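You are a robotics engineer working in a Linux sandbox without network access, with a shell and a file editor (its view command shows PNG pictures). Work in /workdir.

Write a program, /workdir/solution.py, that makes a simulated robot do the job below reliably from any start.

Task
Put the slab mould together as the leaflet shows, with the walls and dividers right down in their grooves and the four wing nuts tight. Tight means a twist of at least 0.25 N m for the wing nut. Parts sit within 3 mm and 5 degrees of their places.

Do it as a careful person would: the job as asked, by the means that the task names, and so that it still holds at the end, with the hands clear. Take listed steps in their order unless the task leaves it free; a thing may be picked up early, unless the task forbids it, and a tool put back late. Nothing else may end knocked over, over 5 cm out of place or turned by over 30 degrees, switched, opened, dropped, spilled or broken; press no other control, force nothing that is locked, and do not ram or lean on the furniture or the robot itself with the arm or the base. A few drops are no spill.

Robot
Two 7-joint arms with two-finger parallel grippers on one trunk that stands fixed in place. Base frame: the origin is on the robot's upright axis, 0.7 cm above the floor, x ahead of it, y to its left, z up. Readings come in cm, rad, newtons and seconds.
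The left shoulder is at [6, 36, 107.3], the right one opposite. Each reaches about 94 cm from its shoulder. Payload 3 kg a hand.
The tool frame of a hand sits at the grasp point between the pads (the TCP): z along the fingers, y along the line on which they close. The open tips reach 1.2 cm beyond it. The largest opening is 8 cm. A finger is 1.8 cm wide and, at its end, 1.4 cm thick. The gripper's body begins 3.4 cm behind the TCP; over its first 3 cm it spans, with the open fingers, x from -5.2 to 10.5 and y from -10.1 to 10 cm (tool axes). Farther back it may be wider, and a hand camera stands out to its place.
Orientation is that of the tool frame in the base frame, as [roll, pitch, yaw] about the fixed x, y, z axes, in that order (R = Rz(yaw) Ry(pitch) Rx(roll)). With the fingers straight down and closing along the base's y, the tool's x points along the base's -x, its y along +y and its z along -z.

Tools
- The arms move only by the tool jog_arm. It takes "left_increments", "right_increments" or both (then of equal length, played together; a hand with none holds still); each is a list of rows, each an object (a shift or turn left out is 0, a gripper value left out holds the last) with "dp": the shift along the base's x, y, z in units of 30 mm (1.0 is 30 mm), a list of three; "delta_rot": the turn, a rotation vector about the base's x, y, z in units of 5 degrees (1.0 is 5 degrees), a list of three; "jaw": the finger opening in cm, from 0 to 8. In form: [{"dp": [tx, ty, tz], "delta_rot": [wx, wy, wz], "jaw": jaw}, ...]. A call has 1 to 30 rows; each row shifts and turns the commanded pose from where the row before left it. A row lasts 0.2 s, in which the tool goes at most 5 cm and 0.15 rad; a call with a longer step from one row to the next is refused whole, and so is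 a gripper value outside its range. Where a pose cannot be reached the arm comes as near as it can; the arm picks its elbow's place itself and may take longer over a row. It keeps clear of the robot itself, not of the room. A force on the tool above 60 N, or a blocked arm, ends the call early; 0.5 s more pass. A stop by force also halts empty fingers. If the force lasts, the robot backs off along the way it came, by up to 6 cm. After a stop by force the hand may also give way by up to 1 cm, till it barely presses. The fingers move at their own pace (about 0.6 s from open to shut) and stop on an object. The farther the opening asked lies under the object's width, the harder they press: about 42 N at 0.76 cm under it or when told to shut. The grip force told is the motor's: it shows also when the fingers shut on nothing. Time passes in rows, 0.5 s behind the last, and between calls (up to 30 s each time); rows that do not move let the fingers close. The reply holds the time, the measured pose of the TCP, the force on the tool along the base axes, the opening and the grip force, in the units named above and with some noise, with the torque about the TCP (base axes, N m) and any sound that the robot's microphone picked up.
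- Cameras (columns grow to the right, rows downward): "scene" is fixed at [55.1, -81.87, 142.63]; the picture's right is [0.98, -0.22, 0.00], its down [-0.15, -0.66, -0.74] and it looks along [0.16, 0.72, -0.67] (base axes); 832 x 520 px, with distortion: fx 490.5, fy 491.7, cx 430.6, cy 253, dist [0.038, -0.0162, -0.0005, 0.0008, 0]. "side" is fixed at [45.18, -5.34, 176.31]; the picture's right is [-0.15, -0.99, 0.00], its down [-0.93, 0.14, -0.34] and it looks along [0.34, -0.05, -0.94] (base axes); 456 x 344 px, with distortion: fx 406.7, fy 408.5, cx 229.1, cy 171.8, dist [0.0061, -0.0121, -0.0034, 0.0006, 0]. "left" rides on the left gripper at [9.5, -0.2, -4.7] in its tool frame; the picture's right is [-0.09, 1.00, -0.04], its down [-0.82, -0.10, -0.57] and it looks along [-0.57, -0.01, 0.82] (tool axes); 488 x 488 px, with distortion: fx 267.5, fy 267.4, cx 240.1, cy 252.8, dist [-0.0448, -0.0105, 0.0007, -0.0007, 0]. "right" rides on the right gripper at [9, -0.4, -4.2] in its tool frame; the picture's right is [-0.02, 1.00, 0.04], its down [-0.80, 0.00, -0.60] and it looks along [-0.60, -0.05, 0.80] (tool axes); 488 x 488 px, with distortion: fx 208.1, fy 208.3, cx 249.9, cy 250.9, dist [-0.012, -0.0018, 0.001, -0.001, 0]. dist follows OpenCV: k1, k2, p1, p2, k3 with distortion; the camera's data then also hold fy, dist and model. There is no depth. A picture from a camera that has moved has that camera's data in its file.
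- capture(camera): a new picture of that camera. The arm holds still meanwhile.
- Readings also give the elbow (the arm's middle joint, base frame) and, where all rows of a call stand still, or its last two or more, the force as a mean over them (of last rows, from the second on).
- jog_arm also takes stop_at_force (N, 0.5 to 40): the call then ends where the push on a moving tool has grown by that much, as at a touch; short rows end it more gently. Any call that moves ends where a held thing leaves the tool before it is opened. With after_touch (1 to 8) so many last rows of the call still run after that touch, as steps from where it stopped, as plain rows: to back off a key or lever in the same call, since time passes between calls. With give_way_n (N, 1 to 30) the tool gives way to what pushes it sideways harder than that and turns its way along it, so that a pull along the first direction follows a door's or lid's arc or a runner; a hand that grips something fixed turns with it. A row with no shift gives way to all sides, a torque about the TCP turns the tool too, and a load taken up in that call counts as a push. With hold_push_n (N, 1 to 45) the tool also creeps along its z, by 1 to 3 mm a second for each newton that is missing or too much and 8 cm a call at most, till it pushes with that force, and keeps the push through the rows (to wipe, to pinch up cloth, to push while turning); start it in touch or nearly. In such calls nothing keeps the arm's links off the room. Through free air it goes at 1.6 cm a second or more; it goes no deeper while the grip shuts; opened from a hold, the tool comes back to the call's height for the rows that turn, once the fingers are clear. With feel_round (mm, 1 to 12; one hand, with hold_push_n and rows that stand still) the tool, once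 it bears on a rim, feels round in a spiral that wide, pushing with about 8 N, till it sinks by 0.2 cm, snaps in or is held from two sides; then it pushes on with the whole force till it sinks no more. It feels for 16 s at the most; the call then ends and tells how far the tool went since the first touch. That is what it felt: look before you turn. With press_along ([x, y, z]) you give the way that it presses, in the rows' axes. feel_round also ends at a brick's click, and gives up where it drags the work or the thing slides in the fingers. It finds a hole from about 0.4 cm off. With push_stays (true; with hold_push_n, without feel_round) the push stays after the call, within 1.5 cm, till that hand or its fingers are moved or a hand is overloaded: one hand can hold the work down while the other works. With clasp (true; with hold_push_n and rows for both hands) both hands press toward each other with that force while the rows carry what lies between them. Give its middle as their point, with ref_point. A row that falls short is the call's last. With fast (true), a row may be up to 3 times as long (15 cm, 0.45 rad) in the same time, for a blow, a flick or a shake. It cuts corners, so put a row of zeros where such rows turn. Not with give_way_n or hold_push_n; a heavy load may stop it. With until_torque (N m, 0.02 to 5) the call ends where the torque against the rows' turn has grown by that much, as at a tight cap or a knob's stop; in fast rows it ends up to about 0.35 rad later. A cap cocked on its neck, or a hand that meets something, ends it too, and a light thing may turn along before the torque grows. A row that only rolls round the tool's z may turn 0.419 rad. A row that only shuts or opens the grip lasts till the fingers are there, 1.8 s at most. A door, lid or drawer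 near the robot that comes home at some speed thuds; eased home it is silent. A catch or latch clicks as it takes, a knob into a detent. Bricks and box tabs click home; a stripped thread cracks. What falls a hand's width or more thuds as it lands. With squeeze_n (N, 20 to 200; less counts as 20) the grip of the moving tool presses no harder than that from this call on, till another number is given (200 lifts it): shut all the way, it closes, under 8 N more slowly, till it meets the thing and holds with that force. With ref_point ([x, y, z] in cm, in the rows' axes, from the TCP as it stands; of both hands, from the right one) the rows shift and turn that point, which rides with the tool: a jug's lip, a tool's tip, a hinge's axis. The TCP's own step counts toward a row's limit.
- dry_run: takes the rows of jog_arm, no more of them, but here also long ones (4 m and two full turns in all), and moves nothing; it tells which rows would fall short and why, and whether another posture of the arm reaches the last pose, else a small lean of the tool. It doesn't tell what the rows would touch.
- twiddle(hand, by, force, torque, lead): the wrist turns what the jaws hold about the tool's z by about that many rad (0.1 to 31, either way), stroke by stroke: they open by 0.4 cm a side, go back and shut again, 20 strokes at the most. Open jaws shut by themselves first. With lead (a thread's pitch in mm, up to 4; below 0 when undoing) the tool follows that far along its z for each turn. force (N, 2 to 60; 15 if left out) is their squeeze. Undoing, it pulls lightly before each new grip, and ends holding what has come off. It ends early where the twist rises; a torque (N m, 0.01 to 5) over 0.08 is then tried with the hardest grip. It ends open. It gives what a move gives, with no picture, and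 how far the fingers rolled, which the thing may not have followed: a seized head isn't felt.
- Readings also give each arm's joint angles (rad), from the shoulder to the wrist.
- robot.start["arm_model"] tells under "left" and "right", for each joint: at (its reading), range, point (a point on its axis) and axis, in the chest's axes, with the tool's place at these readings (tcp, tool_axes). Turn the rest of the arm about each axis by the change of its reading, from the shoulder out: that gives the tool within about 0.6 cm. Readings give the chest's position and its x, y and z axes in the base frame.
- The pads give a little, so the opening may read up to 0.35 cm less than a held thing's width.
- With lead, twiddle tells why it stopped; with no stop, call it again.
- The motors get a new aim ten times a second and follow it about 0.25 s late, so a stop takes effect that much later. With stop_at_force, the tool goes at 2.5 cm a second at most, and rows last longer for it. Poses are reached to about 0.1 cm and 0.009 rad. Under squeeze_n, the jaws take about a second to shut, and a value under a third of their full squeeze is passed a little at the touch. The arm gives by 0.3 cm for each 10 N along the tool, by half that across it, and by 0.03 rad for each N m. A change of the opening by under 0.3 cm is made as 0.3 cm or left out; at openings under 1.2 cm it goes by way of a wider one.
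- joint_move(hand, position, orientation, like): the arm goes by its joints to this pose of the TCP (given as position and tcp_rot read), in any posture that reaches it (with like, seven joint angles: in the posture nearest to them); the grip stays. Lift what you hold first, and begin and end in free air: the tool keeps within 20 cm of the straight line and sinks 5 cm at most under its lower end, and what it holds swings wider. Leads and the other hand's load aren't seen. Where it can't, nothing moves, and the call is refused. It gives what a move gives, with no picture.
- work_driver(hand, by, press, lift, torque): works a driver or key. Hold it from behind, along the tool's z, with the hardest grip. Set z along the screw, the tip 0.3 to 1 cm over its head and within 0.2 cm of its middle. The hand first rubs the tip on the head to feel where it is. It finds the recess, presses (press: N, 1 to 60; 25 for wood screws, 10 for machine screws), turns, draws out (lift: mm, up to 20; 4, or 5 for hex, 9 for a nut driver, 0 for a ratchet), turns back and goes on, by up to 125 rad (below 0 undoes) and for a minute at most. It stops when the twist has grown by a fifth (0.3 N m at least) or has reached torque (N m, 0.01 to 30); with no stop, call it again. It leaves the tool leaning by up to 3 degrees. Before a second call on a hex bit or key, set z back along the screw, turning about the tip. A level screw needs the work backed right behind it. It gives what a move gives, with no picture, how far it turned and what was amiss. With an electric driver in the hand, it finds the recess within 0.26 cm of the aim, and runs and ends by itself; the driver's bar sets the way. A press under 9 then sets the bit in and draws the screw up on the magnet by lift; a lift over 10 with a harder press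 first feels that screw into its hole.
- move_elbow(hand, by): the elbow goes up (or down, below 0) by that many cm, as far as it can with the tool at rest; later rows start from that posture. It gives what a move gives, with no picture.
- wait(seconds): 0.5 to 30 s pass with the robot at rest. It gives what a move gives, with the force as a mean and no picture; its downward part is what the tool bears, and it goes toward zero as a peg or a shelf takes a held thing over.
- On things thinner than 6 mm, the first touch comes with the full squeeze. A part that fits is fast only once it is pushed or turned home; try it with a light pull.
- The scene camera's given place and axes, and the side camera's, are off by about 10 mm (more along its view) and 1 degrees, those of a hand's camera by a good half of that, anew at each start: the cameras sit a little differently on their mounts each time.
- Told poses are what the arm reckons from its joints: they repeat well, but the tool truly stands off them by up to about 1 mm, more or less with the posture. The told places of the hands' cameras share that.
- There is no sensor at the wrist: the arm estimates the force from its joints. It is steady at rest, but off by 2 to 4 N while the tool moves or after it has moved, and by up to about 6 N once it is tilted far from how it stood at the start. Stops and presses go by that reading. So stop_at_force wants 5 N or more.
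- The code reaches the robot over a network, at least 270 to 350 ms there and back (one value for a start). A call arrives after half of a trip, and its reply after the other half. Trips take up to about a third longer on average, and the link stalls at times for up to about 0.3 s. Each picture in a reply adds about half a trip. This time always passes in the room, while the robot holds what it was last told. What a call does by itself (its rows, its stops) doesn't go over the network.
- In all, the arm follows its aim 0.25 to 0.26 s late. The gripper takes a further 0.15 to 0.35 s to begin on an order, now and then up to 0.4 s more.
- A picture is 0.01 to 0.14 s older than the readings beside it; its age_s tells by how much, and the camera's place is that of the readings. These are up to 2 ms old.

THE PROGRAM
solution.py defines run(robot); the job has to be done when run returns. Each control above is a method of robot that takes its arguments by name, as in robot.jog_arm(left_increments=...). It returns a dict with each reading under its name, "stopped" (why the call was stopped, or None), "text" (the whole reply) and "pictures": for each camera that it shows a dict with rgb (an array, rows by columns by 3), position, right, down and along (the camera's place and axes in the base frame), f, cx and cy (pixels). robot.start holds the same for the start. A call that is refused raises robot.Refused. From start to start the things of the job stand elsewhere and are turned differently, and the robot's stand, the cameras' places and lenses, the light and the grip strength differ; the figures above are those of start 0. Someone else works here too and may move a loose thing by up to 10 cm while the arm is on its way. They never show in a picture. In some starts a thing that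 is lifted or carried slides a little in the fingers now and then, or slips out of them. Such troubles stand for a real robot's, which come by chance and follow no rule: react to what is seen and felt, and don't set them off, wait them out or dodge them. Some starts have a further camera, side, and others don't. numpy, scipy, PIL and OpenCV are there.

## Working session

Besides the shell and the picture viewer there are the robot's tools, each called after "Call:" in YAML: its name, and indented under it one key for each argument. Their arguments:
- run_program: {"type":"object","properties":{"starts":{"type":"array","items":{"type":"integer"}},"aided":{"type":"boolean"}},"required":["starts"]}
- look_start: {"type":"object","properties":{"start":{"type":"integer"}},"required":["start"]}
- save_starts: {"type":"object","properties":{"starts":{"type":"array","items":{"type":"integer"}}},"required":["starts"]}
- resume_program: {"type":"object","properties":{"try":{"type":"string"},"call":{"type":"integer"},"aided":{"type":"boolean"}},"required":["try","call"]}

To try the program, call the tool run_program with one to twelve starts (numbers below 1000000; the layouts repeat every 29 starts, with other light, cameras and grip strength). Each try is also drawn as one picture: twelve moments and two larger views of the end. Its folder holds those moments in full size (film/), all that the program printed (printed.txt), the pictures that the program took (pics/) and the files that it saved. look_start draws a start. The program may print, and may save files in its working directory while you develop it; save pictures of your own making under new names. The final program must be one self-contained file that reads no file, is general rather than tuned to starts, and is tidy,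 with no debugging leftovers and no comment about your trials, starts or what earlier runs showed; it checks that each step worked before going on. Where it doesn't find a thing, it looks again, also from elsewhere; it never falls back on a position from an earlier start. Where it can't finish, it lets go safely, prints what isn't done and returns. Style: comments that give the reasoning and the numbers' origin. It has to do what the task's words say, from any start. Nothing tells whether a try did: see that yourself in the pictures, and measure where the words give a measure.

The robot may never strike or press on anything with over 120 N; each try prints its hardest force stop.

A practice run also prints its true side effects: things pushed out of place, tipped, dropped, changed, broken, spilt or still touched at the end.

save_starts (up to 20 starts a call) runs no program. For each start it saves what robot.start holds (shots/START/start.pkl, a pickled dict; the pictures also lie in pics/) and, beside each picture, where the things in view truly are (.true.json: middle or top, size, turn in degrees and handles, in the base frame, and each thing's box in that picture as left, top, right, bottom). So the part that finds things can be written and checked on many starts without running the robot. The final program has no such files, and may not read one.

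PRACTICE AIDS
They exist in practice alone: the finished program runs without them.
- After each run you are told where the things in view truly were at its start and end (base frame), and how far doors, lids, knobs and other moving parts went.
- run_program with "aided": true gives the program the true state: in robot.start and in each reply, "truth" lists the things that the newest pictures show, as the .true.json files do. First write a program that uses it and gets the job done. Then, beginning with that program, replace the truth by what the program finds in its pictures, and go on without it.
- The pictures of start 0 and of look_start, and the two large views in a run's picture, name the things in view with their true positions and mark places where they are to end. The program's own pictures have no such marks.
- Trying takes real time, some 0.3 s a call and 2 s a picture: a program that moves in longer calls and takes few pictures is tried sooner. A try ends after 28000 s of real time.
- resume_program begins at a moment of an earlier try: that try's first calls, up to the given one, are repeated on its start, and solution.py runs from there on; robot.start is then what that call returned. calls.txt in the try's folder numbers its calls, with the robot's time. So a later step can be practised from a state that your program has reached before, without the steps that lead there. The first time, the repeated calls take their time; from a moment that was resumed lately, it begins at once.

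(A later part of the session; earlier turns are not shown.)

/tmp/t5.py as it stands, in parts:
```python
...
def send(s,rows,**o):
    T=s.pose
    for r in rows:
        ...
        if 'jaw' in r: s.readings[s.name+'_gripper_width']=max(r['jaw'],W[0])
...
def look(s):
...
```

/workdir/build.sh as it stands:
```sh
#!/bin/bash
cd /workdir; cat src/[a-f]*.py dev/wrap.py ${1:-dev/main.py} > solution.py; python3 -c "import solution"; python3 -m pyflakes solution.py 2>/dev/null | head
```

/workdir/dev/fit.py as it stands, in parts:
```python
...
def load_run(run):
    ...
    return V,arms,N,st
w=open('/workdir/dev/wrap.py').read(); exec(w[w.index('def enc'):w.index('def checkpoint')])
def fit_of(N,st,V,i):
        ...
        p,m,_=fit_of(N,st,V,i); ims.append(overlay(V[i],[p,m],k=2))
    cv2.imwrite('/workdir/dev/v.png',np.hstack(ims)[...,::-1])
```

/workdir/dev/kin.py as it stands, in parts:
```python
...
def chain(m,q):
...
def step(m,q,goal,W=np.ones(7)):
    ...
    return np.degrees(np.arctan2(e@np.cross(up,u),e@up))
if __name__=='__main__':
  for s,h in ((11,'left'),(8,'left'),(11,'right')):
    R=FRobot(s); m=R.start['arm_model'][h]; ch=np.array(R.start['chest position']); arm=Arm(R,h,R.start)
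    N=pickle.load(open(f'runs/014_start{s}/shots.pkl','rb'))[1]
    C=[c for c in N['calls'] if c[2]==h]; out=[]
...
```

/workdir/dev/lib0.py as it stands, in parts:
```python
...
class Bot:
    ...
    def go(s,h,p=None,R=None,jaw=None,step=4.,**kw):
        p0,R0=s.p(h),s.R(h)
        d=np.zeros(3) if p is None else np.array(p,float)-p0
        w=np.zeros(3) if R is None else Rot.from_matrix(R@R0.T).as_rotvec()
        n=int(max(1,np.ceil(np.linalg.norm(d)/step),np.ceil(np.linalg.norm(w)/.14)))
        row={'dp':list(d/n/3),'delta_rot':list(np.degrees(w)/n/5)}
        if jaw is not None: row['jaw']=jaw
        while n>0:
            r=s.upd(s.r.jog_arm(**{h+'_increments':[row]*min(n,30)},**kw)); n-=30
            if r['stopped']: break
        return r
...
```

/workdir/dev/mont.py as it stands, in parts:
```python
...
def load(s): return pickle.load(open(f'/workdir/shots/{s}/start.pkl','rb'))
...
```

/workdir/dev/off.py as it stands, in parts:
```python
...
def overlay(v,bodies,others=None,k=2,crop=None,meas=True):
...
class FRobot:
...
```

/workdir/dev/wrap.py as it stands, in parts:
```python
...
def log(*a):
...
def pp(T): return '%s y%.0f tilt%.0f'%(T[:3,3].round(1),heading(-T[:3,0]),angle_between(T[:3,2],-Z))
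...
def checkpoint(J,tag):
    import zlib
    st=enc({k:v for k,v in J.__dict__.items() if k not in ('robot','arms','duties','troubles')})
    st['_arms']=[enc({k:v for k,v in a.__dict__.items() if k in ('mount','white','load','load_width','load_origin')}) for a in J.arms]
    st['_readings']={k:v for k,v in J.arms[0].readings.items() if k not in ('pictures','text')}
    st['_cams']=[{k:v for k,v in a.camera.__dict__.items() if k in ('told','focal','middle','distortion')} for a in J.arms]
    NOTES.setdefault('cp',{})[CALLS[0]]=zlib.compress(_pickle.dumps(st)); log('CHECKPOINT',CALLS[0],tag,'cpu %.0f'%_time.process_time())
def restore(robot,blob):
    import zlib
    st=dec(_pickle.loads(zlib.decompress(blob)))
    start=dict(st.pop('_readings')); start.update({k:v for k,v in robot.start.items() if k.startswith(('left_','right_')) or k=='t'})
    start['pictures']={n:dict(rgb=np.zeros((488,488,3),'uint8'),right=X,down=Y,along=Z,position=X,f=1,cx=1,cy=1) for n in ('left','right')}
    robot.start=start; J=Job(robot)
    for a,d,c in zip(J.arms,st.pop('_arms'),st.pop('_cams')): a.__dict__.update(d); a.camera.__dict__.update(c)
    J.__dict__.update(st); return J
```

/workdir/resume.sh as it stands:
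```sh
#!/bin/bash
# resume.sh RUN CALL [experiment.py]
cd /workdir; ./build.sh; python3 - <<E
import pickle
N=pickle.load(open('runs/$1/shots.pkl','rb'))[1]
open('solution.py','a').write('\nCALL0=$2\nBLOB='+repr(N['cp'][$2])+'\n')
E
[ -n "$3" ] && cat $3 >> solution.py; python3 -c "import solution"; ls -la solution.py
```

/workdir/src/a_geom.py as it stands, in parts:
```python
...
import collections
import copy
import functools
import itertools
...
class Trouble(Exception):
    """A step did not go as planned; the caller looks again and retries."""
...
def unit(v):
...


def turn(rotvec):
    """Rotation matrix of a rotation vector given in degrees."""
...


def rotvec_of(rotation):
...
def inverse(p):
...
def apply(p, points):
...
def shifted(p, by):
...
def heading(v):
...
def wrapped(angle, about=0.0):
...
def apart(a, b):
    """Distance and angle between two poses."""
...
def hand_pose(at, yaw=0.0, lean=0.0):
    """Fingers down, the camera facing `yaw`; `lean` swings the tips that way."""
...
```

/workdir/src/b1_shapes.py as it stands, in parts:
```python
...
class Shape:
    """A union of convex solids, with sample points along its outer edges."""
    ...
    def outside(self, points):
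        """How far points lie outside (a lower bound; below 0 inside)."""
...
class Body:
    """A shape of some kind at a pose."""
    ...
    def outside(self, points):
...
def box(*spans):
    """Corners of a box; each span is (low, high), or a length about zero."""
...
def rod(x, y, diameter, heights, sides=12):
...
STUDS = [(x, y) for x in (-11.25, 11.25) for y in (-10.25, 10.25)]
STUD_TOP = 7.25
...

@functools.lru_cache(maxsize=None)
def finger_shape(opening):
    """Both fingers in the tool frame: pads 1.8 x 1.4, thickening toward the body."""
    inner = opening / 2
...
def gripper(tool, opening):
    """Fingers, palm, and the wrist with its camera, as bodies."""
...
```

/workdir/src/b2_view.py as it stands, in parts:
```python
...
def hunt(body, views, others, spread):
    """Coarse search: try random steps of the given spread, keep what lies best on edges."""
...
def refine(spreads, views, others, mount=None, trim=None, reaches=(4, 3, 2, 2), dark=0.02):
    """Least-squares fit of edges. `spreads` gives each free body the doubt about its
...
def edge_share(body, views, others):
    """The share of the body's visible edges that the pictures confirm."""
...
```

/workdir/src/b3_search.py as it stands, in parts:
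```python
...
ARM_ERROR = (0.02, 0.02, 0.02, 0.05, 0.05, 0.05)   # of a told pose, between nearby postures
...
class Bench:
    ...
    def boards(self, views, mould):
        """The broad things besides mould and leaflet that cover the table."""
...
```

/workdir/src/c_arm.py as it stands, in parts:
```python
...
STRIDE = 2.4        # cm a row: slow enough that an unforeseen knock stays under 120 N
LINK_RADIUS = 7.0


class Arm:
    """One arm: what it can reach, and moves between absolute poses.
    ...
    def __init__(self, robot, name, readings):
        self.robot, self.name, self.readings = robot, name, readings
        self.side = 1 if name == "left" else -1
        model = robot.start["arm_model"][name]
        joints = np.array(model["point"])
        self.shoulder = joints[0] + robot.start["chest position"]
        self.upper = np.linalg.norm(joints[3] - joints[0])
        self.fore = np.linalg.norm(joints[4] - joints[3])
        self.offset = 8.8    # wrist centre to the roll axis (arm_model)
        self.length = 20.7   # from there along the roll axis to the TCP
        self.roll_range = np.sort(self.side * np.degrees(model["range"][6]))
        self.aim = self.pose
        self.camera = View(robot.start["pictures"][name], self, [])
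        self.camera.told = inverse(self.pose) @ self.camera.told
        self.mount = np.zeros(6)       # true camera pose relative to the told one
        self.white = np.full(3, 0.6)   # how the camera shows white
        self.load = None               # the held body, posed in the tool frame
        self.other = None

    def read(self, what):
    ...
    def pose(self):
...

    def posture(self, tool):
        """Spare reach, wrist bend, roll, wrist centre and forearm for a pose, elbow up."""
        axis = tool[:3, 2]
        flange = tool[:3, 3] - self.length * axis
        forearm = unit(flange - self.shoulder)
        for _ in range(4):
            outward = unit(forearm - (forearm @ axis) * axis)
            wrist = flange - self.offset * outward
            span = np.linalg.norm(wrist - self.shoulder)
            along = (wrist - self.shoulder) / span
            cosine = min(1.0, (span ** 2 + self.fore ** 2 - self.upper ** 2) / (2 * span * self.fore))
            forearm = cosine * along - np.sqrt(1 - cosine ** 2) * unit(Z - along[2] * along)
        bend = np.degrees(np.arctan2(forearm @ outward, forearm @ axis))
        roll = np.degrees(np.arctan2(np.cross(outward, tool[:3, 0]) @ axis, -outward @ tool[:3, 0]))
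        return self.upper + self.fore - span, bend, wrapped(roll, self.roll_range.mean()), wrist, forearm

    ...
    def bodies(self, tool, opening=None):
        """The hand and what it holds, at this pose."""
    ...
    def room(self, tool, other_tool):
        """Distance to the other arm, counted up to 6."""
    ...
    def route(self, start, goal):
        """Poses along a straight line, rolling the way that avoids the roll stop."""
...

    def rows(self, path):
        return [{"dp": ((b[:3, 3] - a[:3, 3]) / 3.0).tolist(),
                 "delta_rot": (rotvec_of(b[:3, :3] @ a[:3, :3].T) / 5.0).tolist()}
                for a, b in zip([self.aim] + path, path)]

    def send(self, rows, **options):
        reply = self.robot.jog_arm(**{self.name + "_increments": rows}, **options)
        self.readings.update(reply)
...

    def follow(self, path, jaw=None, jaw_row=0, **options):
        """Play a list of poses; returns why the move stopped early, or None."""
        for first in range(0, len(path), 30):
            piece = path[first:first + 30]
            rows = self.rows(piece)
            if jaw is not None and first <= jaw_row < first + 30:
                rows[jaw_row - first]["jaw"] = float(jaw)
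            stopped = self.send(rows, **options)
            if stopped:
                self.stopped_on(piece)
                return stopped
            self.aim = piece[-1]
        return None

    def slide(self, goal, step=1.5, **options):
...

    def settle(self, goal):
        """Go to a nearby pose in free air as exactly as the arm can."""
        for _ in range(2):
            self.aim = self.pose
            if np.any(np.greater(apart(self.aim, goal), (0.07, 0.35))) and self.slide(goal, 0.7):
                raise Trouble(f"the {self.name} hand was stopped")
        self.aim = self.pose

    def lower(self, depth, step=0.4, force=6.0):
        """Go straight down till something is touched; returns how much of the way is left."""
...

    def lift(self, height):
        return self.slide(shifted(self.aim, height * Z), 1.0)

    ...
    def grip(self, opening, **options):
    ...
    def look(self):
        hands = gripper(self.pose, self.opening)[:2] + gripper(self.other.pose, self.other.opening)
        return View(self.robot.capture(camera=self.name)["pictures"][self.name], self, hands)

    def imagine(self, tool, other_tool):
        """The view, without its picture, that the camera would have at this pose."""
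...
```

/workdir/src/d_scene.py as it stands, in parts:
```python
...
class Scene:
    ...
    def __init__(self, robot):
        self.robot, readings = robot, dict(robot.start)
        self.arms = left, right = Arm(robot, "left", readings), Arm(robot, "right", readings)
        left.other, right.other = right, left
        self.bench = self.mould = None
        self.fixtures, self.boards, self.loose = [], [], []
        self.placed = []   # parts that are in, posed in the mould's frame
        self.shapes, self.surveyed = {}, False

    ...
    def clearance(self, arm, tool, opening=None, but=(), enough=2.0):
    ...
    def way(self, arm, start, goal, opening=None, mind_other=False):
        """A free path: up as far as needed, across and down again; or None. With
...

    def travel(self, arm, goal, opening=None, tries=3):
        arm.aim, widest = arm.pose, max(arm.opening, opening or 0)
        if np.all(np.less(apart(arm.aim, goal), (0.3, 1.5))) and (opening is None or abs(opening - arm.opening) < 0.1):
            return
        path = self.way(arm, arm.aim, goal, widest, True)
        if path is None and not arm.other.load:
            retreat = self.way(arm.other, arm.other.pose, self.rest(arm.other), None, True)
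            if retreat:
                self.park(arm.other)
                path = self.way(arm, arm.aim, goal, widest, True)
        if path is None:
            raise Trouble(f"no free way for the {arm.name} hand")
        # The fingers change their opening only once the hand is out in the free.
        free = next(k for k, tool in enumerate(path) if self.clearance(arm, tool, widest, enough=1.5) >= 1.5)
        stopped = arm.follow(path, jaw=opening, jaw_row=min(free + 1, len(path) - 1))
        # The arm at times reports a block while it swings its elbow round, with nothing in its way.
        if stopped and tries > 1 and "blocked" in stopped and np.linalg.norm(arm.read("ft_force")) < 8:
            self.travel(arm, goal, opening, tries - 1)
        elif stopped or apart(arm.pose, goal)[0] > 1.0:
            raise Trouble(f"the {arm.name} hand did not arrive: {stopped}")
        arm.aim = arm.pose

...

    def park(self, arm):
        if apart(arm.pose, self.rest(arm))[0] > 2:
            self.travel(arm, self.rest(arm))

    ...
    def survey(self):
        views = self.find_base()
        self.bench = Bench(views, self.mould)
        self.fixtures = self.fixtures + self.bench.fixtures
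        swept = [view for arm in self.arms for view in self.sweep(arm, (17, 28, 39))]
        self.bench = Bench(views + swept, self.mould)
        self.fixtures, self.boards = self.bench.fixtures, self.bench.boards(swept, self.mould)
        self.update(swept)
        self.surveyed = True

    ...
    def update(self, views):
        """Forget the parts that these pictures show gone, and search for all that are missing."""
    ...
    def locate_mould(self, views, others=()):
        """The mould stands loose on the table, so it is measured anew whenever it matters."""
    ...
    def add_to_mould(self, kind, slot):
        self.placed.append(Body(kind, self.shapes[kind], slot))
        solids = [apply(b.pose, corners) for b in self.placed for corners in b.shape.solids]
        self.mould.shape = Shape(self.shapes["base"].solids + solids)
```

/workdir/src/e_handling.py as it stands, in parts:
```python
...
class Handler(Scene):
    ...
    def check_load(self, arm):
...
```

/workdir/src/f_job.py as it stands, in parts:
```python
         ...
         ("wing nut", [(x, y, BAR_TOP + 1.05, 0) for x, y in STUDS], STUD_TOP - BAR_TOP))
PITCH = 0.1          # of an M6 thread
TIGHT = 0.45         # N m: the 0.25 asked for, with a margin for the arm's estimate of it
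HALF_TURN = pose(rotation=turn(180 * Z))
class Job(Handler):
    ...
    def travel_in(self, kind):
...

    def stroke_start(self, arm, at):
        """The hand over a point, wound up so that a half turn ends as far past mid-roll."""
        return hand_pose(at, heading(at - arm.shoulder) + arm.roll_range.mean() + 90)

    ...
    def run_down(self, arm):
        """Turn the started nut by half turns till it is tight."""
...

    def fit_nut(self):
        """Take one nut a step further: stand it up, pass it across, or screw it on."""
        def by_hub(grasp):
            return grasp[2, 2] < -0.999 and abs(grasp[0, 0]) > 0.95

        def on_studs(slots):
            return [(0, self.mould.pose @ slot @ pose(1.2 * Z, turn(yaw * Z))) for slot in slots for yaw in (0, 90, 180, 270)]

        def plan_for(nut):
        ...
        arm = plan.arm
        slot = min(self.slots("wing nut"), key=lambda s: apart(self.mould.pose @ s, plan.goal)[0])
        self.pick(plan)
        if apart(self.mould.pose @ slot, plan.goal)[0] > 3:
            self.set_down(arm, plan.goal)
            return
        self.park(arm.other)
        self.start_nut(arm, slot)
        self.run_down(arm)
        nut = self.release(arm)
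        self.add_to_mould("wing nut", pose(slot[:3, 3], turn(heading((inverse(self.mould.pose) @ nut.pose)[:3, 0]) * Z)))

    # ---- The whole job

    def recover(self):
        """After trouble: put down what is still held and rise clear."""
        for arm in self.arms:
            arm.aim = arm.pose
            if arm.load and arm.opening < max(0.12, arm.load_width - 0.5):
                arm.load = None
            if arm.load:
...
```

```bash
cd /workdir && cat > /tmp/t8.py <<'EOF'
import sys; sys.argv=['x']
src=open('/workdir/dev/kin.py').read(); exec(src[:src.index("if __name")])
R=FRobot(0); m=R.start['arm_model']['left']; ch=np.array(R.start['chest position']); arm=Arm(R,'left',R.start); W=np.array([1,1,0,1,1,1,1.])
for g in (hand_pose((45,45,99)),hand_pose((65,20,90)),hand_pose((78,5,90)),hand_pose((80,30,85),0,30),hand_pose((55,-10,90),90,-30)):
    q=np.array(m['at'])
    for p in arm.route(arm.pose,g): q=step(m,q,shifted(p,-ch),W)
    def tw(q,to):
        q=q.copy()
        for t in np.linspace(q[2],to,12): q[2]=t; q=step(m,q,shifted(g,-ch),W)
        return q
    out=[]
    for a,b in ((.6,.2),(.6,0),(.6,-.2),(.6,-.6)):
        qa,qb=tw(q,a),tw(q,b); T=chain(m,(qa+qb)/2)[0]; out.append((T[:3,3]+ch-g[:3,3]).round(1).tolist()+[round(apart(T,shifted(g,-ch))[1],1)])
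    print(pp(g),q.round(2),out)
EOF
OMP_NUM_THREADS=1 python3 /tmp/t8.py; cat /tmp/t.py; cat /tmp/t5.py
```

```text
[45. 45. 99.] y-0 tilt0 [-0.33 -0.33  0.1   2.65  0.05  0.82 -0.26] [[0.0, -0.0, 0.3, 0.3], [0.1, -0.0, 0.7, 0.7], [0.1, -0.1, 1.2, 1.1], [0.1, 0.0, 2.7, 2.4]]
[65. 20. 90.] y-0 tilt0 [ 0.16  0.41  0.1   1.98 -0.06  0.75  0.3 ] [[-0.2, -0.0, -0.6, 0.8], [-0.5, -0.0, -1.3, 1.7], [-0.8, 0.1, -2.1, 2.8], [-1.9, 0.5, -4.7, 6.4]]
[78.  5. 90.] y-0 tilt0 [ 0.35  0.99  0.1   0.97 -0.09  1.18  0.44] [[-0.4, -0.2, -0.7, 0.9], [-0.8, -0.2, -1.6, 2.0], [-1.3, -0.1, -2.9, 3.5], [-2.4, 1.0, -6.3, 7.8]]
[80. 30. 85.] y-0 tilt30 [-0.06  0.75  0.1   1.76 -0.55  0.14  0.52] [[-0.6, -0.7, -1.2, 1.9], [-1.2, -1.7, -2.5, 4.8], [-1.5, -2.7, -4.3, 8.5], [-3.1, -0.5, -9.5, 15.9]]
[ 55. -10.  90.] y90 tilt30 [0.63 0.49 0.1  1.94 0.79 0.49 1.62] [[-0.1, 0.3, -0.9, 1.3], [-0.3, 0.6, -1.8, 2.5], [-0.5, 1.1, -3.0, 4.1], [-1.2, 2.7, -6.4, 8.8]]
exec(open('/workdir/dev/off.py').read())
cal=pickle.load(open('/tmp/cal.pkl','rb')); _log=log
for s in eval(sys.argv[1]):
    V,arms=load_views(f'runs/010_start{s}')
    for h in arms: arms[h].mount,T,sc,arms[h].white=cal[s,h]
    J=Job(FRobot(s)); J.shapes={k:Shape(SOLIDS[k],sc,.25 if k=='wing nut' else .5) for k in SIZES}; J.mould=Body('base',J.shapes['base'],T)
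    vs=[v for v in V if v.tag=='survey']
    log=lambda *a:0
    J.bench=Bench(V,J.mould); J.fixtures=J.bench.fixtures; J.boards=J.bench.boards(vs,J.mould); J.update(vs); log=_log
    t=time.time(); print('==',s,J.missing(),len(J.boards),end=' ')
    g,bl=J.plan_pull(); J.mould.pose=g
    for kind,_,_ in STEPS[:5]:
        o=[]
        for i in range(2):
            turns=[pose()] if 'wall' in kind else [pose(),HALF_TURN]
            P=[(J.plan(b,J.arms,[(0,g@sl@h) for h in turns]),sl) for b in J.loose if b.kind==kind for sl in J.slots(kind)]
            o.append([p and round(float(p.cost),1) for p,_ in P]); P=[x for x in P if x[0]]
            if not P: break
            p,sl=min(P,key=lambda x:x[0].cost); J.loose.remove(p.part); J.add_to_mould(kind,sl)
        print('  ',kind[:7],o,end='')
    print(' %.1fs'%(time.time()-t))
# offline exercise of the new code paths with a kinematic fake robot (no pictures)
exec(open('/workdir/dev/fit.py').read())
import zlib
V,arms,N,st=load_run('013_start16')
exec(w[w.index('def restore'):]); _pickle=pickle
class R:
    start={}
    class Refused(Exception): pass
J=restore(R(),N['cp'][155])
def send(s,rows,**o):
    T=s.pose
    for r in rows:
        T=pose(T[:3,3]+3*np.array(r.get('dp',[0,0,0])),turn(5*np.array(r.get('delta_rot',[0,0,0])))@T[:3,:3])
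        if 'jaw' in r: s.readings[s.name+'_gripper_width']=max(r['jaw'],W[0])
    s.readings[s.name+'_position']=T[:3,3]; s.readings[s.name+'_tcp_rot']=Rotation.from_matrix(T[:3,:3]).as_euler('xyz')
Arm.send=send; W=[1.17]; _p=Handler.pick
def pk(s,p): W[0]=span(p.part,p.grasp); _p(s,p)
Handler.pick=pk
def look(s):
    v=s.imagine(s.pose,s.other.pose); v.index=0; v.trim=np.zeros(6); return v
Arm.look=look
colour_share=lambda *a,**k:1.; edge_share=lambda *a:1.
Scene.update=lambda *a:0; hunt=lambda *a:0
J.shove([b for b in J.loose if b.kind=='short wall'][0])
J.regrip([b for b in J.loose if b.kind=='short wall'][0])
J.fit_slab('short wall')
log=lambda *a:0
t=time.time()
for k in ['short wall']+['white divider','blue divider','clamp bar']*2: J.fit_slab(k)
print(time.time()-t)
def log(*a): print(*a)
J.fit_nut()
```

```bash
cd /workdir && python3 - <<'EOF'
import re
def sub(f,a,b,n=1):
    s=open(f).read(); assert s.count(a)>=1,(f,a); open(f,'w').write(s.replace(a,b) if n==0 else s.replace(a,b,n))
open('dev/ed.py','w').write('''def sub(f,a,b):
    import glob
    f=glob.glob('/workdir/src/'+f+'*')[0] if '/' not in f else f
    s=open(f).read(); assert s.count(a)==1,(f,s.count(a),a); open(f,'w').write(s.replace(a,b))
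def cut(f,a,b,new):
    """replace from a up to (not including) b"""
    import glob
    f=glob.glob('/workdir/src/'+f+'*')[0] if '/' not in f else f
    s=open(f).read(); assert s.count(a)==1,(f,s.count(a),a); i=s.index(a); j=s.index(b,i+1) if b else len(s); open(f,'w').write(s[:i]+new+s[j:])
''')
exec(open('dev/ed.py').read())
cut('c_','        model = robot.start["arm_model"][name]','        self.upper =','''        self.model = model = {key: np.array(value, float) for key, value in robot.start["arm_model"][name].items()}
        self.chest, joints = np.array(robot.start["chest position"], float), model["point"]
        self.shoulder = self.chest + joints[0]
''')
sub('c_','    def posture(self, tool):','''    def chain(self, joints):
        """The tool's pose, and each joint's place and axis, at these joint angles (rad)."""
        frame, places, axes = pose(self.chest), [], []
        for point, axis, angle in zip(self.model["point"], unit(self.model["axis"]), joints - self.model["at"]):
            places.append(apply(frame, point))
            axes.append(frame[:3, :3] @ axis)
            spin = turn(np.degrees(angle) * axis)
            frame = frame @ pose(point - spin @ point, spin)
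        return frame @ pose(self.model["tcp"], self.model["tool_axes"].T), np.array(places), np.array(axes)

    def track(self, joints, tool, twist=None):
        """The joint angles for a nearby pose, found as jog_arm does: by the least joint
        motion. `twist` fixes the third joint, the one that swings the elbow sideways."""
        joints, free = joints.copy(), np.ones(7)
        if twist is not None:
            joints[2], free[2] = twist, 0
        for _ in range(2 if twist is None else 4):
            here, places, axes = self.chain(joints)
            rates = np.c_[np.cross(axes, here[:3, 3] - places) / 100, axes].T * free   # m and rad
            error = np.r_[(tool - here)[:3, 3] / 100, np.radians(rotvec_of(tool[:3, :3] @ here[:3, :3].T))]
            joints += rates.T @ np.linalg.solve(rates @ rates.T + 1e-4 * np.eye(6), error)
        return joints

    def twisted(self, way):
        """Postures with the tool where it is and the elbow ever farther to one side.
        In steps of 0.3 rad the tool strays by under 0.7 while the joints go over."""
        postures = [self.read("joint angles")]
        tool = self.chain(postures[0])[0]
        while way * postures[-1][2] < 0.5:
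            postures.append(self.track(postures[-1], tool, postures[-1][2] + 0.3 * way))
            if abs(postures[-1] - postures[-2]).max() > 0.6 or np.any(np.prod(self.model["range"].T - postures[-1], axis=0) > -0.3):
                return postures[1:-1]
        return postures[1:]

    def adopt(self, postures):
        place = {"position": self.read("position").tolist(), "orientation": self.read("tcp_rot").tolist()}
        for joints in postures:
            _q=self.read('joint angles') #D
            self.readings.update(self.robot.joint_move(hand=self.name, like=joints.tolist(), **place))
            if abs(self.read('joint angles')-joints).max()>.25 or self.readings['stopped']: log('  ADOPT',_q,joints,self.read('joint angles'),self.readings['stopped']) #D
            self.aim = self.pose

    def posture(self, tool):''')
cut('c_','    def rows(self, path):','    def send','''    def rows(self, path):
        # The robot rounds each step to 0.01 cm; rounding the poses instead keeps that from adding up.
        return [{"dp": ((b[:3, 3].round(2) - a[:3, 3].round(2)) / 3.0).tolist(),
                 "delta_rot": (rotvec_of(b[:3, :3] @ a[:3, :3].T) / 5.0).tolist()}
                for a, b in zip([self.aim] + path, path)]

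''')
sub('c_','''    def lift(self, height):''','''    def spin(self, angle, step=23.0, **options):
        """Turn about the upright; clockwise, which tightens, for an angle above 0.
        A row that only rolls may turn 24 degrees."""
        count = int(abs(angle) / step) + 1
        return self.follow([pose(self.aim[:3, 3], turn(-angle * k / count * Z) @ self.aim[:3, :3])
                            for k in range(1, count + 1)], **options)

    def lift(self, height):''')
sub('d_','''        self.bench = self.mould = None
''','''        self.bench = self.mould = None
        # Until it has been seen, the room's wall is taken to be an elbow's width from the shoulder.
        self.room = Body("room", Shape([box(400, (16, 60), 400)], spacing=500), pose(left.shoulder))
''')
cut('d_','    def travel(self','    def park','''    def mind_elbow(self, arm, path):
        """Left to itself the elbow wanders sideways from move to move, toward the room's
        wall or the other arm. Where need be, swing it to suit the path that lies ahead."""
        def risk(joints):
            worst = 0.0
            for tool in path[1::2] + path[-1:]:
                joints = arm.track(joints, tool)
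                to_wall = self.room.outside(arm.chain(joints)[1][3:4])[0]
                worst = max(worst, abs(joints[2]) + 0.3 * max(0, ELBOW_RADIUS + 4 - to_wall))
            return worst

        now = risk(arm.read("joint angles"))
        if now > 0.75:
            options = [(risk(postures[k]) + 0.1 * k, postures[:k + 1])
                       for postures in map(arm.twisted, (-1, 1)) for k in range(len(postures))]
            least, postures = min(options, key=lambda o: o[0], default=(now, []))
            log('  elbow',arm.name,now,least,len(postures)) #D
            if least < now - 0.15:
                with contextlib.suppress(self.robot.Refused):
                    arm.adopt(postures)

    def travel(self, arm, goal, opening=None):
        arm.aim, widest = arm.pose, max(arm.opening, opening or 0)
        if np.all(np.less(apart(arm.aim, goal), (0.3, 1.5))) and (opening is None or abs(opening - arm.opening) < 0.1):
            return
        path = self.way(arm, arm.aim, goal, widest, True)
        if path is None and not arm.other.load:
            retreat = self.way(arm.other, arm.other.pose, self.rest(arm.other), None, True)
            if retreat:
                self.park(arm.other)
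                path = self.way(arm, arm.aim, goal, widest, True)
        if path is None:
            raise Trouble(f"no free way for the {arm.name} hand")
        # Elbow and fingers move only once the hand has risen out into the free.
        free = next(k for k, tool in enumerate([arm.aim] + path) if self.clearance(arm, tool, widest, enough=1.5) >= 1.5)
        stopped = arm.follow(path[:free])
        if not stopped:
            self.mind_elbow(arm, path[free:])
            stopped = arm.follow(path[free:], jaw=opening)
        if stopped or apart(arm.pose, goal)[0] > 1.0:
            raise Trouble(f"the {arm.name} hand did not arrive: {stopped}")
        arm.aim = arm.pose

    def rest(self, arm):
        """A pose out of the other arm's way: near the trunk, as far out as the room allows."""
        for out in (50, 45, 40):
            tool = hand_pose((45, arm.side * out, arm.shoulder[2] - 8))
            if self.room.outside(apply(tool, box(20, 22, (-25, 0)))).min() > 3:
                return tool
        return hand_pose((47, arm.side * 34, arm.shoulder[2] - 8))

''')
sub('d_','''        self.fixtures = self.fixtures + self.bench.fixtures
''','''        self.fixtures, self.room = self.fixtures + self.bench.fixtures, self.bench.room
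''')
sub('d_','''        self.fixtures, self.boards = self.bench.fixtures, self.bench.boards(swept, self.mould)
''','''        self.fixtures, self.room = self.bench.fixtures, self.bench.room
        self.boards = self.bench.boards(swept, self.mould)
''')
sub('c_','''LINK_RADIUS = 7.0
''','''LINK_RADIUS = 7.0
ELBOW_RADIUS = 11.0   # the joint's housing stands this far out from its told place
''')
sub('c_','def follow(self, path, jaw=None, jaw_row=0, **options):','def follow(self, path, jaw=None, **options):')
sub('c_','''            if jaw is not None and first <= jaw_row < first + 30:
                rows[jaw_row - first]["jaw"] = float(jaw)
''','''            if jaw is not None:
                rows[0]["jaw"] = float(jaw)
''')
sub('a_','import copy\n','import contextlib\nimport copy\n')
sub('/workdir/dev/wrap.py','J.__dict__.update(st); return J','J.__dict__.update(st); J.room=J.bench.room; return J')
EOF
cat > /tmp/t9.py <<'EOF'
import sys; sys.argv=['x']
exec(open('/workdir/dev/fit.py').read())
import zlib
exec(w[w.index('def restore'):]); _pickle=pickle
class R:
    start={}
    class Refused(Exception): pass
ims=[]
for s in (1,11,15,16,2):
    V,arms,N,st=load_run(f'014_start{s}')
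    L=open(f'runs/014_start{s}/log.txt').read().split('\n')
    for i,l in enumerate(L):
        if 'on stud' in l:
            t=float(l.split()[0]); cp=[int(x.split()[2]) for x in L[:i] if 'CHECKPOINT' in x][-1]
            vs=[v for v in V if v.pic['t']<t][-3:]
            J=restore(R(),N['cp'][cp])
            for v in vs: v.hands.append(Body('hand',J.shapes['wing nut'],pose(v.pic['tcp']-.4*Z,v.pic['R']@np.diag([-1,1,-1.]))))
            try: J.locate_mould(vs)
            except Trouble: print('lost'); continue
            sc=J.shapes['base'].scale
            tips=apply(J.mould.pose,np.array([(x,y,STUD_TOP) for x,y in STUDS])*sc); tip=min(tips,key=lambda p:np.linalg.norm(p-vs[0].pic['tcp']))
            stud=Body('stud',Shape([rod(0,0,.6,(-.9,0),16)],spacing=.06),pose(tip))
            hunt(stud,vs,[],(.15,.15,.03,0,0,0)); refine({stud:(.2,.2,.05,0,0,0)},vs,[],reaches=(3,2,2),trim=ARM_ERROR)
            print(s,t,stud.centre-tip,edge_share(stud,vs,[]))
            ims.append(np.hstack([overlay(v,[stud],k=4,crop=(tip,25)) for v in vs]))
cv2.imwrite('dev/v.png',np.hstack([np.vstack(ims[:4]),np.vstack(ims[-4:])])[...,::-1])
EOF
OMP_NUM_THREADS=1 python3 /tmp/t9.py
```

```text
mould [-0.062 -0.213  0.081] 0.56
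1 924.4 [-0.002  0.164 -0.017] 0.6326530612244898
mould [ 0.007  0.029 -0.025] 0.65
11 1211.6 [-0.014 -0.021 -0.148] 0.6244897959183674
mould [0.053 0.116 0.002] 0.65
11 1379.4 [ 0.064  0.04  -0.109] 0.6408163265306123
mould [0.002 0.023 0.065] 0.67
15 1149.0 [-0.092  0.011 -0.166] 0.7877551020408163
mould [ 0.089 -0.077 -0.05 ] 0.69
15 1334.3 [ 0.015  0.036 -0.116] 0.7489711934156379
mould [ 0.116 -0.004 -0.02 ] 0.61
16 1174.9 [-0.025  0.04  -0.168] 0.5877551020408164
mould [-0.059  0.056 -0.087] 0.67
2 1037.0 [-0.057  0.    -0.004] 0.5306122448979592
mould [ 0.347  0.044 -0.042] 0.58
2 1375.6 [ 0.039  0.028 -0.143] 0.636734693877551
mould [-0.605 -1.383 -0.027] 0.13
mould [-3.47  -1.2   -0.018] 0.56
2 1744.8 [0.226 0.115 0.042] 0.3803680981595092
```

View /workdir/dev/v.png

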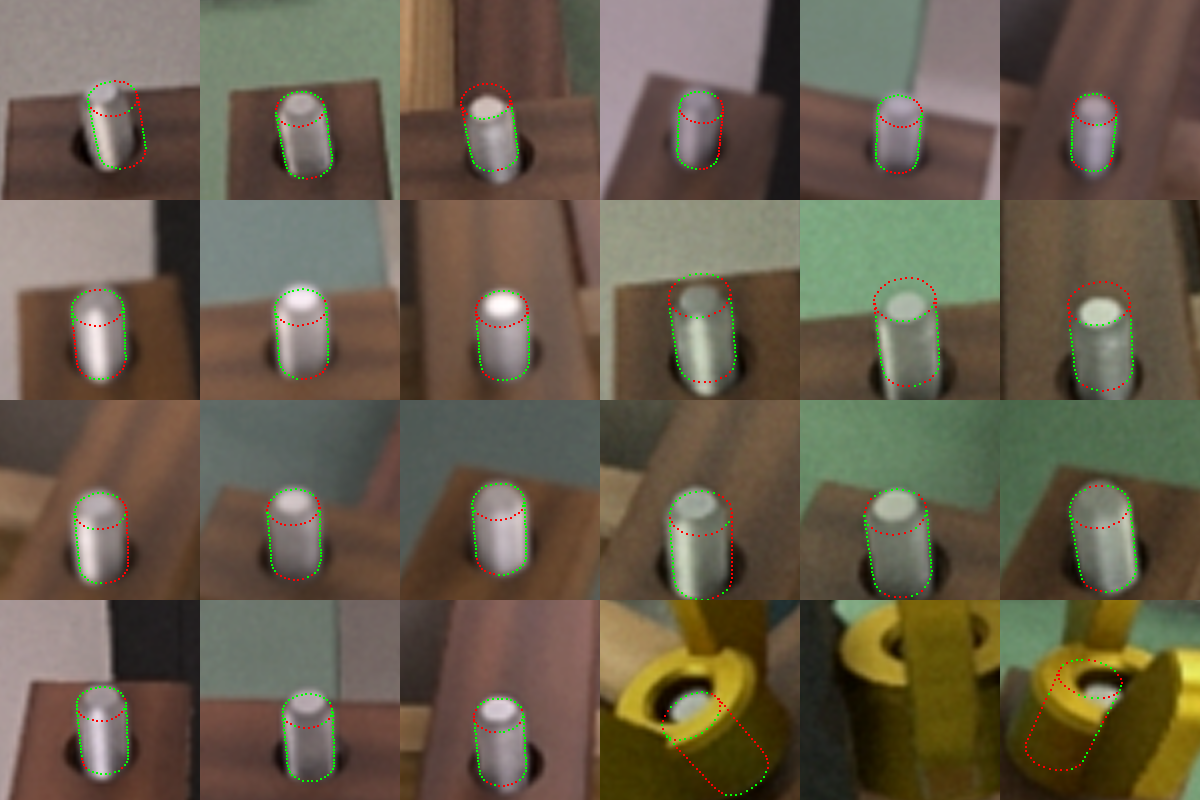

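```bash
cd /workdir && python3 - <<'EOF'
exec(open('dev/ed.py').read())
cut('f_','    def stroke_start(','    def fit_nut(','''    def wound_up(self, arm, at):
        """The hand over a point, rolled so that a half turn ends as far past mid-roll."""
        return hand_pose(at, heading(at - arm.shoulder) + arm.roll_range.mean() + 90)

    def circle(self, arm, at, opening=None):
        """Locate the mould from three sides while hovering at a point, and end wound up.
        Seen in the very posture of the job, the arm's own errors cancel."""
        self.travel(arm, self.wound_up(arm, at) @ HALF_TURN, opening)
        views = [arm.look()]
        for _ in range(2):
            arm.spin(-90)
            views.append(arm.look())
        self.locate_mould(views)
        return views

    def start_nut(self, arm, slot):
        """Set the held nut on its stud and turn it till the thread holds it."""
        def over_stud(rise):
            """The tool's pose with the nut's foot this far above the stud's tip."""
            centre = (self.mould.pose @ slot)[:3, 3] + (self.travel_in("wing nut") + rise) * Z
            tool = self.wound_up(arm, centre)
            return shifted(tool, centre - apply(tool, arm.load.centre))

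        views = self.circle(arm, over_stud(2.5)[:3, 3])
        self.check_load(arm)
        # The bar, which fills these pictures, has play; the stud itself has the last word.
        tip = apply(self.mould.pose, (*slot[:2, 3], self.shapes["base"].high[2]))
        stud = Body("stud", STUD_TIP, pose(tip))
        hunt(stud, views, [], (0.1, 0.1, 0.03, 0, 0, 0))
        refine({stud: (0.2, 0.2, 0.05, 0, 0, 0)}, views, [], trim=ARM_ERROR, reaches=(3, 2, 2))
        log('  stud',stud.centre-tip,edge_share(stud, views, [])) #D
        if edge_share(stud, views, []) > 0.45:
            self.mould.pose = shifted(self.mould.pose, (stud.centre - tip).clip(-0.25, 0.25) * (1, 1, 0))
        for feel in (0, 0, 3, 5):
            arm.settle(over_stud(0.5))
            arm.lower(1.2, 0.15, 5.0)
            log('  on stud',arm.pose[2,3]-over_stud(0)[2,3],arm.read('ft_force')) #D
            if feel:
                arm.send([{}] * 2, hold_push_n=8, feel_round=feel)
                arm.aim = arm.pose
                log('  felt',arm.pose[:3,3]-over_stud(0)[:3,3],arm.readings['text'][-400:]) #D
            arm.spin(180, hold_push_n=6)
            arm.aim = pressed = arm.pose
            log('  turned',arm.pose[2,3]-over_stud(0)[2,3],arm.read('ft_force'),arm.read('wrist_torque'),arm.opening) #D
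            # A nut whose thread has taken holds against a light pull.
            arm.slide(shifted(pressed, 0.6 * Z), 0.1, stop_at_force=12)
            log('  pulled',arm.pose[2,3]-pressed[2,3],arm.read('ft_force'),arm.opening) #D
            self.check_load(arm)
            if arm.pose[2, 3] - pressed[2, 3] < 0.4:
                return
            arm.lift(0.5)
            arm.spin(-180)
        raise Trouble("the nut does not take the thread")

    def nut_hold(self, arm, nut):
        """The pose that holds a nut on its stud by the hub, as near wound up as the wings
        allow, and the turn that is left from there. The fingertips stay 0.45 above the
        bar, so that the same height serves from the first turn to the last."""
        on_stud = self.mould.pose @ nut.pose
        tool = self.wound_up(arm, on_stud[:3, 3] + (nut.shape.low[2] + 1.2 + 0.45) * Z)
        further = wrapped(2 * (heading(on_stud[:3, 0]) - heading(tool[:3, 0])), about=-60) / 2
        return pose(tool[:3, 3], turn(further * Z) @ tool[:3, :3]), 180 + further

    def let_go_of_nut(self, arm, nut):
        nut.pose = pose(nut.centre, turn(heading((inverse(self.mould.pose) @ arm.pose)[:3, 0]) * Z))
        arm.grip(WINGS_CLEAR)

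    def stroke(self, arm, nut, step, torque):
        """From open fingers round the nut: wind up, grip, turn at `step` degrees a row and
        let go. Returns how far it turned before the twist rose by `torque`; else None."""
        hold, angle = self.nut_hold(arm, nut)
        arm.aim = arm.pose
        arm.spin(arm.posture(arm.aim)[2] - arm.posture(hold)[2])
        arm.settle(hold)
        arm.grip(0.0)
        _w=arm.opening #D
        if not 0.9 < arm.opening < 1.8:
            arm.grip(WINGS_CLEAR)
            raise Trouble("the fingers missed the nut's hub")
        stopped = arm.spin(angle, step, until_torque=torque)
        turned = arm.posture(hold)[2] - arm.posture(arm.pose)[2]
        log('  stroke',round(turned),'of',round(angle),arm.pose[:3,3]-hold[:3,3],_w,arm.opening,arm.read('ft_force'),arm.read('wrist_torque')) #D
        self.let_go_of_nut(arm, nut)
        return turned if stopped else None

''')
cut('f_','''        self.run_down(arm)''','    # ---- The whole job','''        arm.load, nut = None, self.add_to_mould("wing nut", slot)
        self.let_go_of_nut(arm, nut)
        # The bar juts over the wall, so a nut run right down alone levers its other end up.
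        for _ in range(FREE_STROKES):
            if self.stroke(arm, nut, 23.0, TIGHT) is not None:
                break
        arm.lift(4)

''')
sub('f_','''PITCH = 0.1          # of an M6 thread
''','''FREE_STROKES = 9     # of the 13 or so half turns, at 0.1 a turn, from a stud's tip to the bar
WINGS_CLEAR = 4.8    # the wings, 3.6 across, have to pass between the open fingers
''')
sub('d_','''        self.mould.shape = Shape(self.shapes["base"].solids + solids)
''','''        self.mould.shape = Shape(self.shapes["base"].solids + solids)
        return self.placed[-1]
''')
sub('b1','''

@functools.lru_cache''','''STUD_TIP = Shape([rod(0, 0, 0.6, (-0.9, -0.15), 16) + rod(0, 0, 0.42, (0,), 16)], spacing=0.06)


@functools.lru_cache''')
sub('c_','''        hands = gripper(self.pose, self.opening)[:2] + gripper(self.other.pose, self.other.opening)
''','''        hands = gripper(self.pose, self.opening)[:2] + gripper(self.other.pose, self.other.opening)
        if self.load and self.load.kind == "wing nut":
            hands.append(self.bodies(self.pose)[-1])
''')
EOF
cat > dev/x1.py <<'EOF'
def experiment(J):
    sl=J.slots
    J.slots=lambda k:[s for s in sl(k) if (J.mould.pose@s)[0,3]<J.mould.centre[0]]
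    J.fit_nut(); checkpoint(J,'a'); J.fit_nut(); checkpoint(J,'b')
    arm=J.arms[0]
    def slow(nut,limit):
        J.circle(arm,J.nut_hold(arm,nut)[0][:3,3]+4*Z,WINGS_CLEAR); arm.settle(shifted(J.wound_up(arm,J.nut_hold(arm,nut)[0][:3,3]),4*Z)); log('left',arm.lower(4))
        for k in range(8):
            hold,angle=J.nut_hold(arm,nut); arm.aim=arm.pose; arm.spin(arm.posture(arm.aim)[2]-arm.posture(hold)[2]); arm.settle(hold); arm.grip(0)
            T=[]; a=0
            while a<angle:
                d=4 if T and min(abs(x[1]) for x in T[-2:])>.2 or T and abs(T[-1][1])>.3 else 15
                st=arm.follow([pose(arm.aim[:3,3],turn(-d*Z)@arm.aim[:3,:3])]*4); a+=d; T.append((a,arm.posture(hold)[2]-arm.posture(arm.pose)[2],float(arm.read('wrist_torque')[2]),arm.opening))
                if abs(T[-1][2])>limit or st: break
            log('slow',k,' '.join('%d(%.0f):%.2f/%.2f'%x for x in T))
            J.let_go_of_nut(arm,nut)
            if abs(T[-1][2])>limit or st: break
        arm.lift(4); arm.look()
    A,B=J.placed[-2:]
    slow(B,.45); slow(A,.45); slow(B,2.5)
EOF
./resume.sh 014_start1 371 dev/x1.py
```

```text
-rw-r--r-- 1 agent agent 286406 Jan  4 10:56 solution.py
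```

Call:
resume_program:
  try: "014_start1"
  call: 371
  aided: true

```text
start 1: the program ran to its end; ended at 1033 s after 84 calls; force stops 0; side effects: none; picture: runs/018_start1/film.png
truly, at the start (base frame, cm): slab mould base middle [73.9, -12.9, 79.2], turned 0.0 degrees; long mould wall middle [76.7, 29.0, 78.1], turned 173.0 degrees; short mould wall middle [81.1, 18.5, 78.1], turned 173.0 degrees; long white divider middle [70.3, -29.8, 77.8], turned 179.0 degrees; short blue divider middle [68.6, -38.6, 77.8], turned -173.0 degrees; clamp bar middle [70.0, -45.4, 76.1], turned 179.0 degrees; long mould wall middle [76.2, 24.3, 78.1], turned 173.0 degrees; short mould wall middle [80.6, 13.8, 78.1], turned -7.0 degrees; long white divider middle [68.1, -33.9, 77.8], turned 164.0 degrees; short blue divider middle [70.1, -41.7, 77.8], turned 179.0 degrees; clamp bar middle [70.0, -49.6, 76.1], turned 179.0 degrees; wing nut middle [68.8, 19.1, 76.5], turned 9.0 degrees; wing nut middle [68.7, 13.6, 76.5], turned 156.0 degrees; wing nut middle [62.1, 19.1, 76.2], turned -25.0 degrees; wing nut middle [62.4, 14.9, 76.5], turned -179.0 degrees; wall board middle [75.8, 21.5, 75.8], turned -97.0 degrees
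truly, at the end (base frame, cm): slab mould base middle [65.4, -2.8, 79.2], turned 0.0 degrees; long mould wall middle [65.4, 5.0, 79.0], turned 180.0 degrees; short mould wall middle [76.0, -2.8, 79.0], turned 90.0 degrees; long white divider middle [65.5, -5.3, 79.2], turned -180.0 degrees; short blue divider middle [68.9, -2.8, 79.2], turned -90.0 degrees; clamp bar middle [54.8, -2.7, 82.2], turned -90.0 degrees; long mould wall middle [65.4, -10.6, 79.0], turned 0.0 degrees; short mould wall middle [54.8, -2.8, 79.0], turned -90.0 degrees; long white divider middle [65.5, -0.4, 79.2], turned -180.0 degrees; short blue divider middle [62.1, -2.9, 79.2], turned -90.0 degrees; clamp bar middle [76.0, -2.8, 82.2], turned -90.0 degrees; wing nut middle [54.8, -12.5, 84.0], turned 1.0 degrees; wing nut middle [68.7, 13.7, 76.5], turned 156.0 degrees; wing nut middle [62.3, 19.1, 76.2], turned -25.0 degrees; wing nut middle [62.4, 15.0, 76.5], turned -179.0 degrees; divider board middle [70.1, -39.1, 75.8], turned -91.0 degrees
```

```bash
cd /workdir && cat runs/018_start1/log.txt | cut -c1-330
```

```text
   0.0   elbow left 0.77 0.26 2
 897.2 update [('wing nu', 0.83), ('wing nu', 0.92), ('wing nu', 0.99), ('wing nu', 0.97)]
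 897.2 nut fit 0.31 (array([ 0.11,  0.13, -0.13]), array([0., 0., 1.]))
 897.2 pick left wing nut [69.  19.2 76.8] y12 tilt0 off [0.   0.   0.41] open 2.81 cost 1.71
 906.1   there 1.00 opening 2.77
 910.5   left -0.03 grip 1.26 span 1.41 dz 0.01 [ 1.7 -0.5  1.4]
 924.3 mould [-0.01 -0.31  0.09] 0.50
 924.3   stud [ 0.01  0.13 -0.07] 0.65
 929.1   STOP left stopped in row 8 (left hand): the force on the tool changed by as much as was asked; the commanded pose now lies on the row's line [-0.6  0.7  0.2] 
 929.1   on stud -0.43 [-0.6  0.7  0.2]
 932.1   turned -0.53 [-7.4  2.2  4.1] [0.17 0.02 0.05] 1.26
 934.1   pulled 0.11 [-2.8 -2.6 -6. ] 1.26
 945.3   stroke 180 of 180 [-0.18 -0.03 -0.03] 1.26 1.26 [-4.4 -0.6  0.1] [ 0.07  0.07 -0.07]
 956.5   stroke 180 of 180 [-0.18 -0.01 -0.15] 1.26 1.26 [-3.  -2.7 -1.1] [ 0.    0.14 -0.02]
 967.5   stroke 180 of 180 [-0.14 -0.02 -0.1 ] 1.26 1.26 [-1.2  2.5 -0.2] [ 0.04  0.21 -0.14]
 977.9   stroke 180 of 180 [-0.17 -0.02 -0.07] 1.26 1.26 [-1.1 -0.7  0.8] [-0.04  0.28 -0.08]
 987.6   stroke 180 of 179 [-0.18 -0.03 -0.15] 1.26 1.26 [-2.9 -0.7  0.6] [ 0.09  0.07 -0.04]
 997.8   stroke 179 of 179 [-0.18 -0.   -0.05] 1.26 1.26 [-1.9 -0.7  1. ] [ 0.12  0.2  -0.03]
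1007.2   stroke 180 of 180 [-0.23 -0.07  0.  ] 1.22 1.22 [-4.8  2.4  1.8] [ 0.25  0.16 -0.05]
1018.5   stroke 180 of 179 [-0.2   0.02 -0.04] 1.22 1.22 [-5.4  2.3  1.2] [ 0.02  0.14 -0.01]
1029.9   stroke 180 of 180 [-0.23  0.05 -0.07] 1.22 1.22 [-3.8  1.5  1.6] [0.09 0.26 0.11]
1033.2 Traceback (most recent call last):
  File "solution.py", line 2049, in run
    if 'experiment' in globals(): experiment(J)
                                  ~~~~~~~~~~^^^
  File "solution.py", line 2061, in experiment
    J.fit_nut(); checkpoint(J,'a'); J.fit_nut(); checkpoint(J,'b')
                 ~~~~~~~~~~^^^^^^^
  File "solution.py", line 2034, in checkpoint
    NOTES.setdefault('cp',{})[CALLS[0]]=zlib.compress(_pickle.dumps(st)); log('CHECKPOINT',CALLS[0],tag,'cpu %.0f'%_time.process_time())
                                                      ~~~~~~~~~~~~~^^^^
AttributeError: Can't get local object 'experiment.<locals>.<lambda>'
```

```bash
cd /workdir && python3 - <<'EOF'
exec(open('dev/ed.py').read())
sub('f_','''        arm.aim = arm.pose
        arm.spin(arm.posture(arm.aim)[2] - arm.posture(hold)[2])
        arm.settle(hold)
''','''        arm.spin(arm.posture(arm.aim)[2] - arm.posture(hold)[2])
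        arm.settle(hold, 0.15)
''')
sub('c_','def settle(self, goal):','def settle(self, goal, within=0.07):')
sub('c_','(0.07, 0.35))) and','(within, 5 * within))) and')
sub('/workdir/dev/wrap.py',"'duties','troubles')","'duties','troubles','slots')")
EOF
./resume.sh 014_start1 371 dev/x1.py
```

```text
-rw-r--r-- 1 agent agent 286414 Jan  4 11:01 solution.py
```

Call:
resume_program:
  try: "014_start1"
  call: 371
  aided: true

```text
start 1: the program ran to its end; ended at 1687 s after 456 calls; force stops 0; side effects: none; picture: runs/019_start1/film.png
truly, at the start (base frame, cm): slab mould base middle [73.9, -12.9, 79.2], turned 0.0 degrees; long mould wall middle [76.7, 29.0, 78.1], turned 173.0 degrees; short mould wall middle [81.1, 18.5, 78.1], turned 173.0 degrees; long white divider middle [70.3, -29.8, 77.8], turned 179.0 degrees; short blue divider middle [68.6, -38.6, 77.8], turned -173.0 degrees; clamp bar middle [70.0, -45.4, 76.1], turned 179.0 degrees; long mould wall middle [76.2, 24.3, 78.1], turned 173.0 degrees; short mould wall middle [80.6, 13.8, 78.1], turned -7.0 degrees; long white divider middle [68.1, -33.9, 77.8], turned 164.0 degrees; short blue divider middle [70.1, -41.7, 77.8], turned 179.0 degrees; clamp bar middle [70.0, -49.6, 76.1], turned 179.0 degrees; wing nut middle [68.8, 19.1, 76.5], turned 9.0 degrees; wing nut middle [68.7, 13.6, 76.5], turned 156.0 degrees; wing nut middle [62.1, 19.1, 76.2], turned -25.0 degrees; wing nut middle [62.4, 14.9, 76.5], turned -179.0 degrees; wall board middle [75.8, 21.5, 75.8], turned -97.0 degrees
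truly, at the end (base frame, cm): slab mould base middle [65.5, -2.8, 79.2], turned 0.0 degrees; long mould wall middle [65.6, 5.0, 79.0], turned 180.0 degrees; short mould wall middle [76.2, -2.8, 79.0], turned 90.0 degrees; long white divider middle [65.7, -5.2, 79.2], turned 180.0 degrees; short blue divider middle [69.1, -2.8, 79.2], turned -90.0 degrees; clamp bar middle [55.6, -3.1, 84.3], turned -94.0 degrees; long mould wall middle [65.6, -10.5, 79.0], turned 0.0 degrees; short mould wall middle [55.0, -2.7, 79.0], turned -90.0 degrees; long white divider middle [65.7, -0.3, 79.2], turned 180.0 degrees; short blue divider middle [62.3, -2.8, 79.2], turned -90.0 degrees; clamp bar middle [76.1, -2.8, 82.2], turned -90.0 degrees; wing nut middle [54.9, -12.4, 83.6], turned 140.0 degrees; wing nut middle [68.7, 13.7, 76.5], turned 156.0 degrees; wing nut middle [64.5, 22.6, 76.1], turned -117.0 degrees; wing nut middle [62.4, 15.1, 76.5], turned -179.0 degrees; divider board middle [70.1, -39.1, 75.8], turned -91.0 degrees
```

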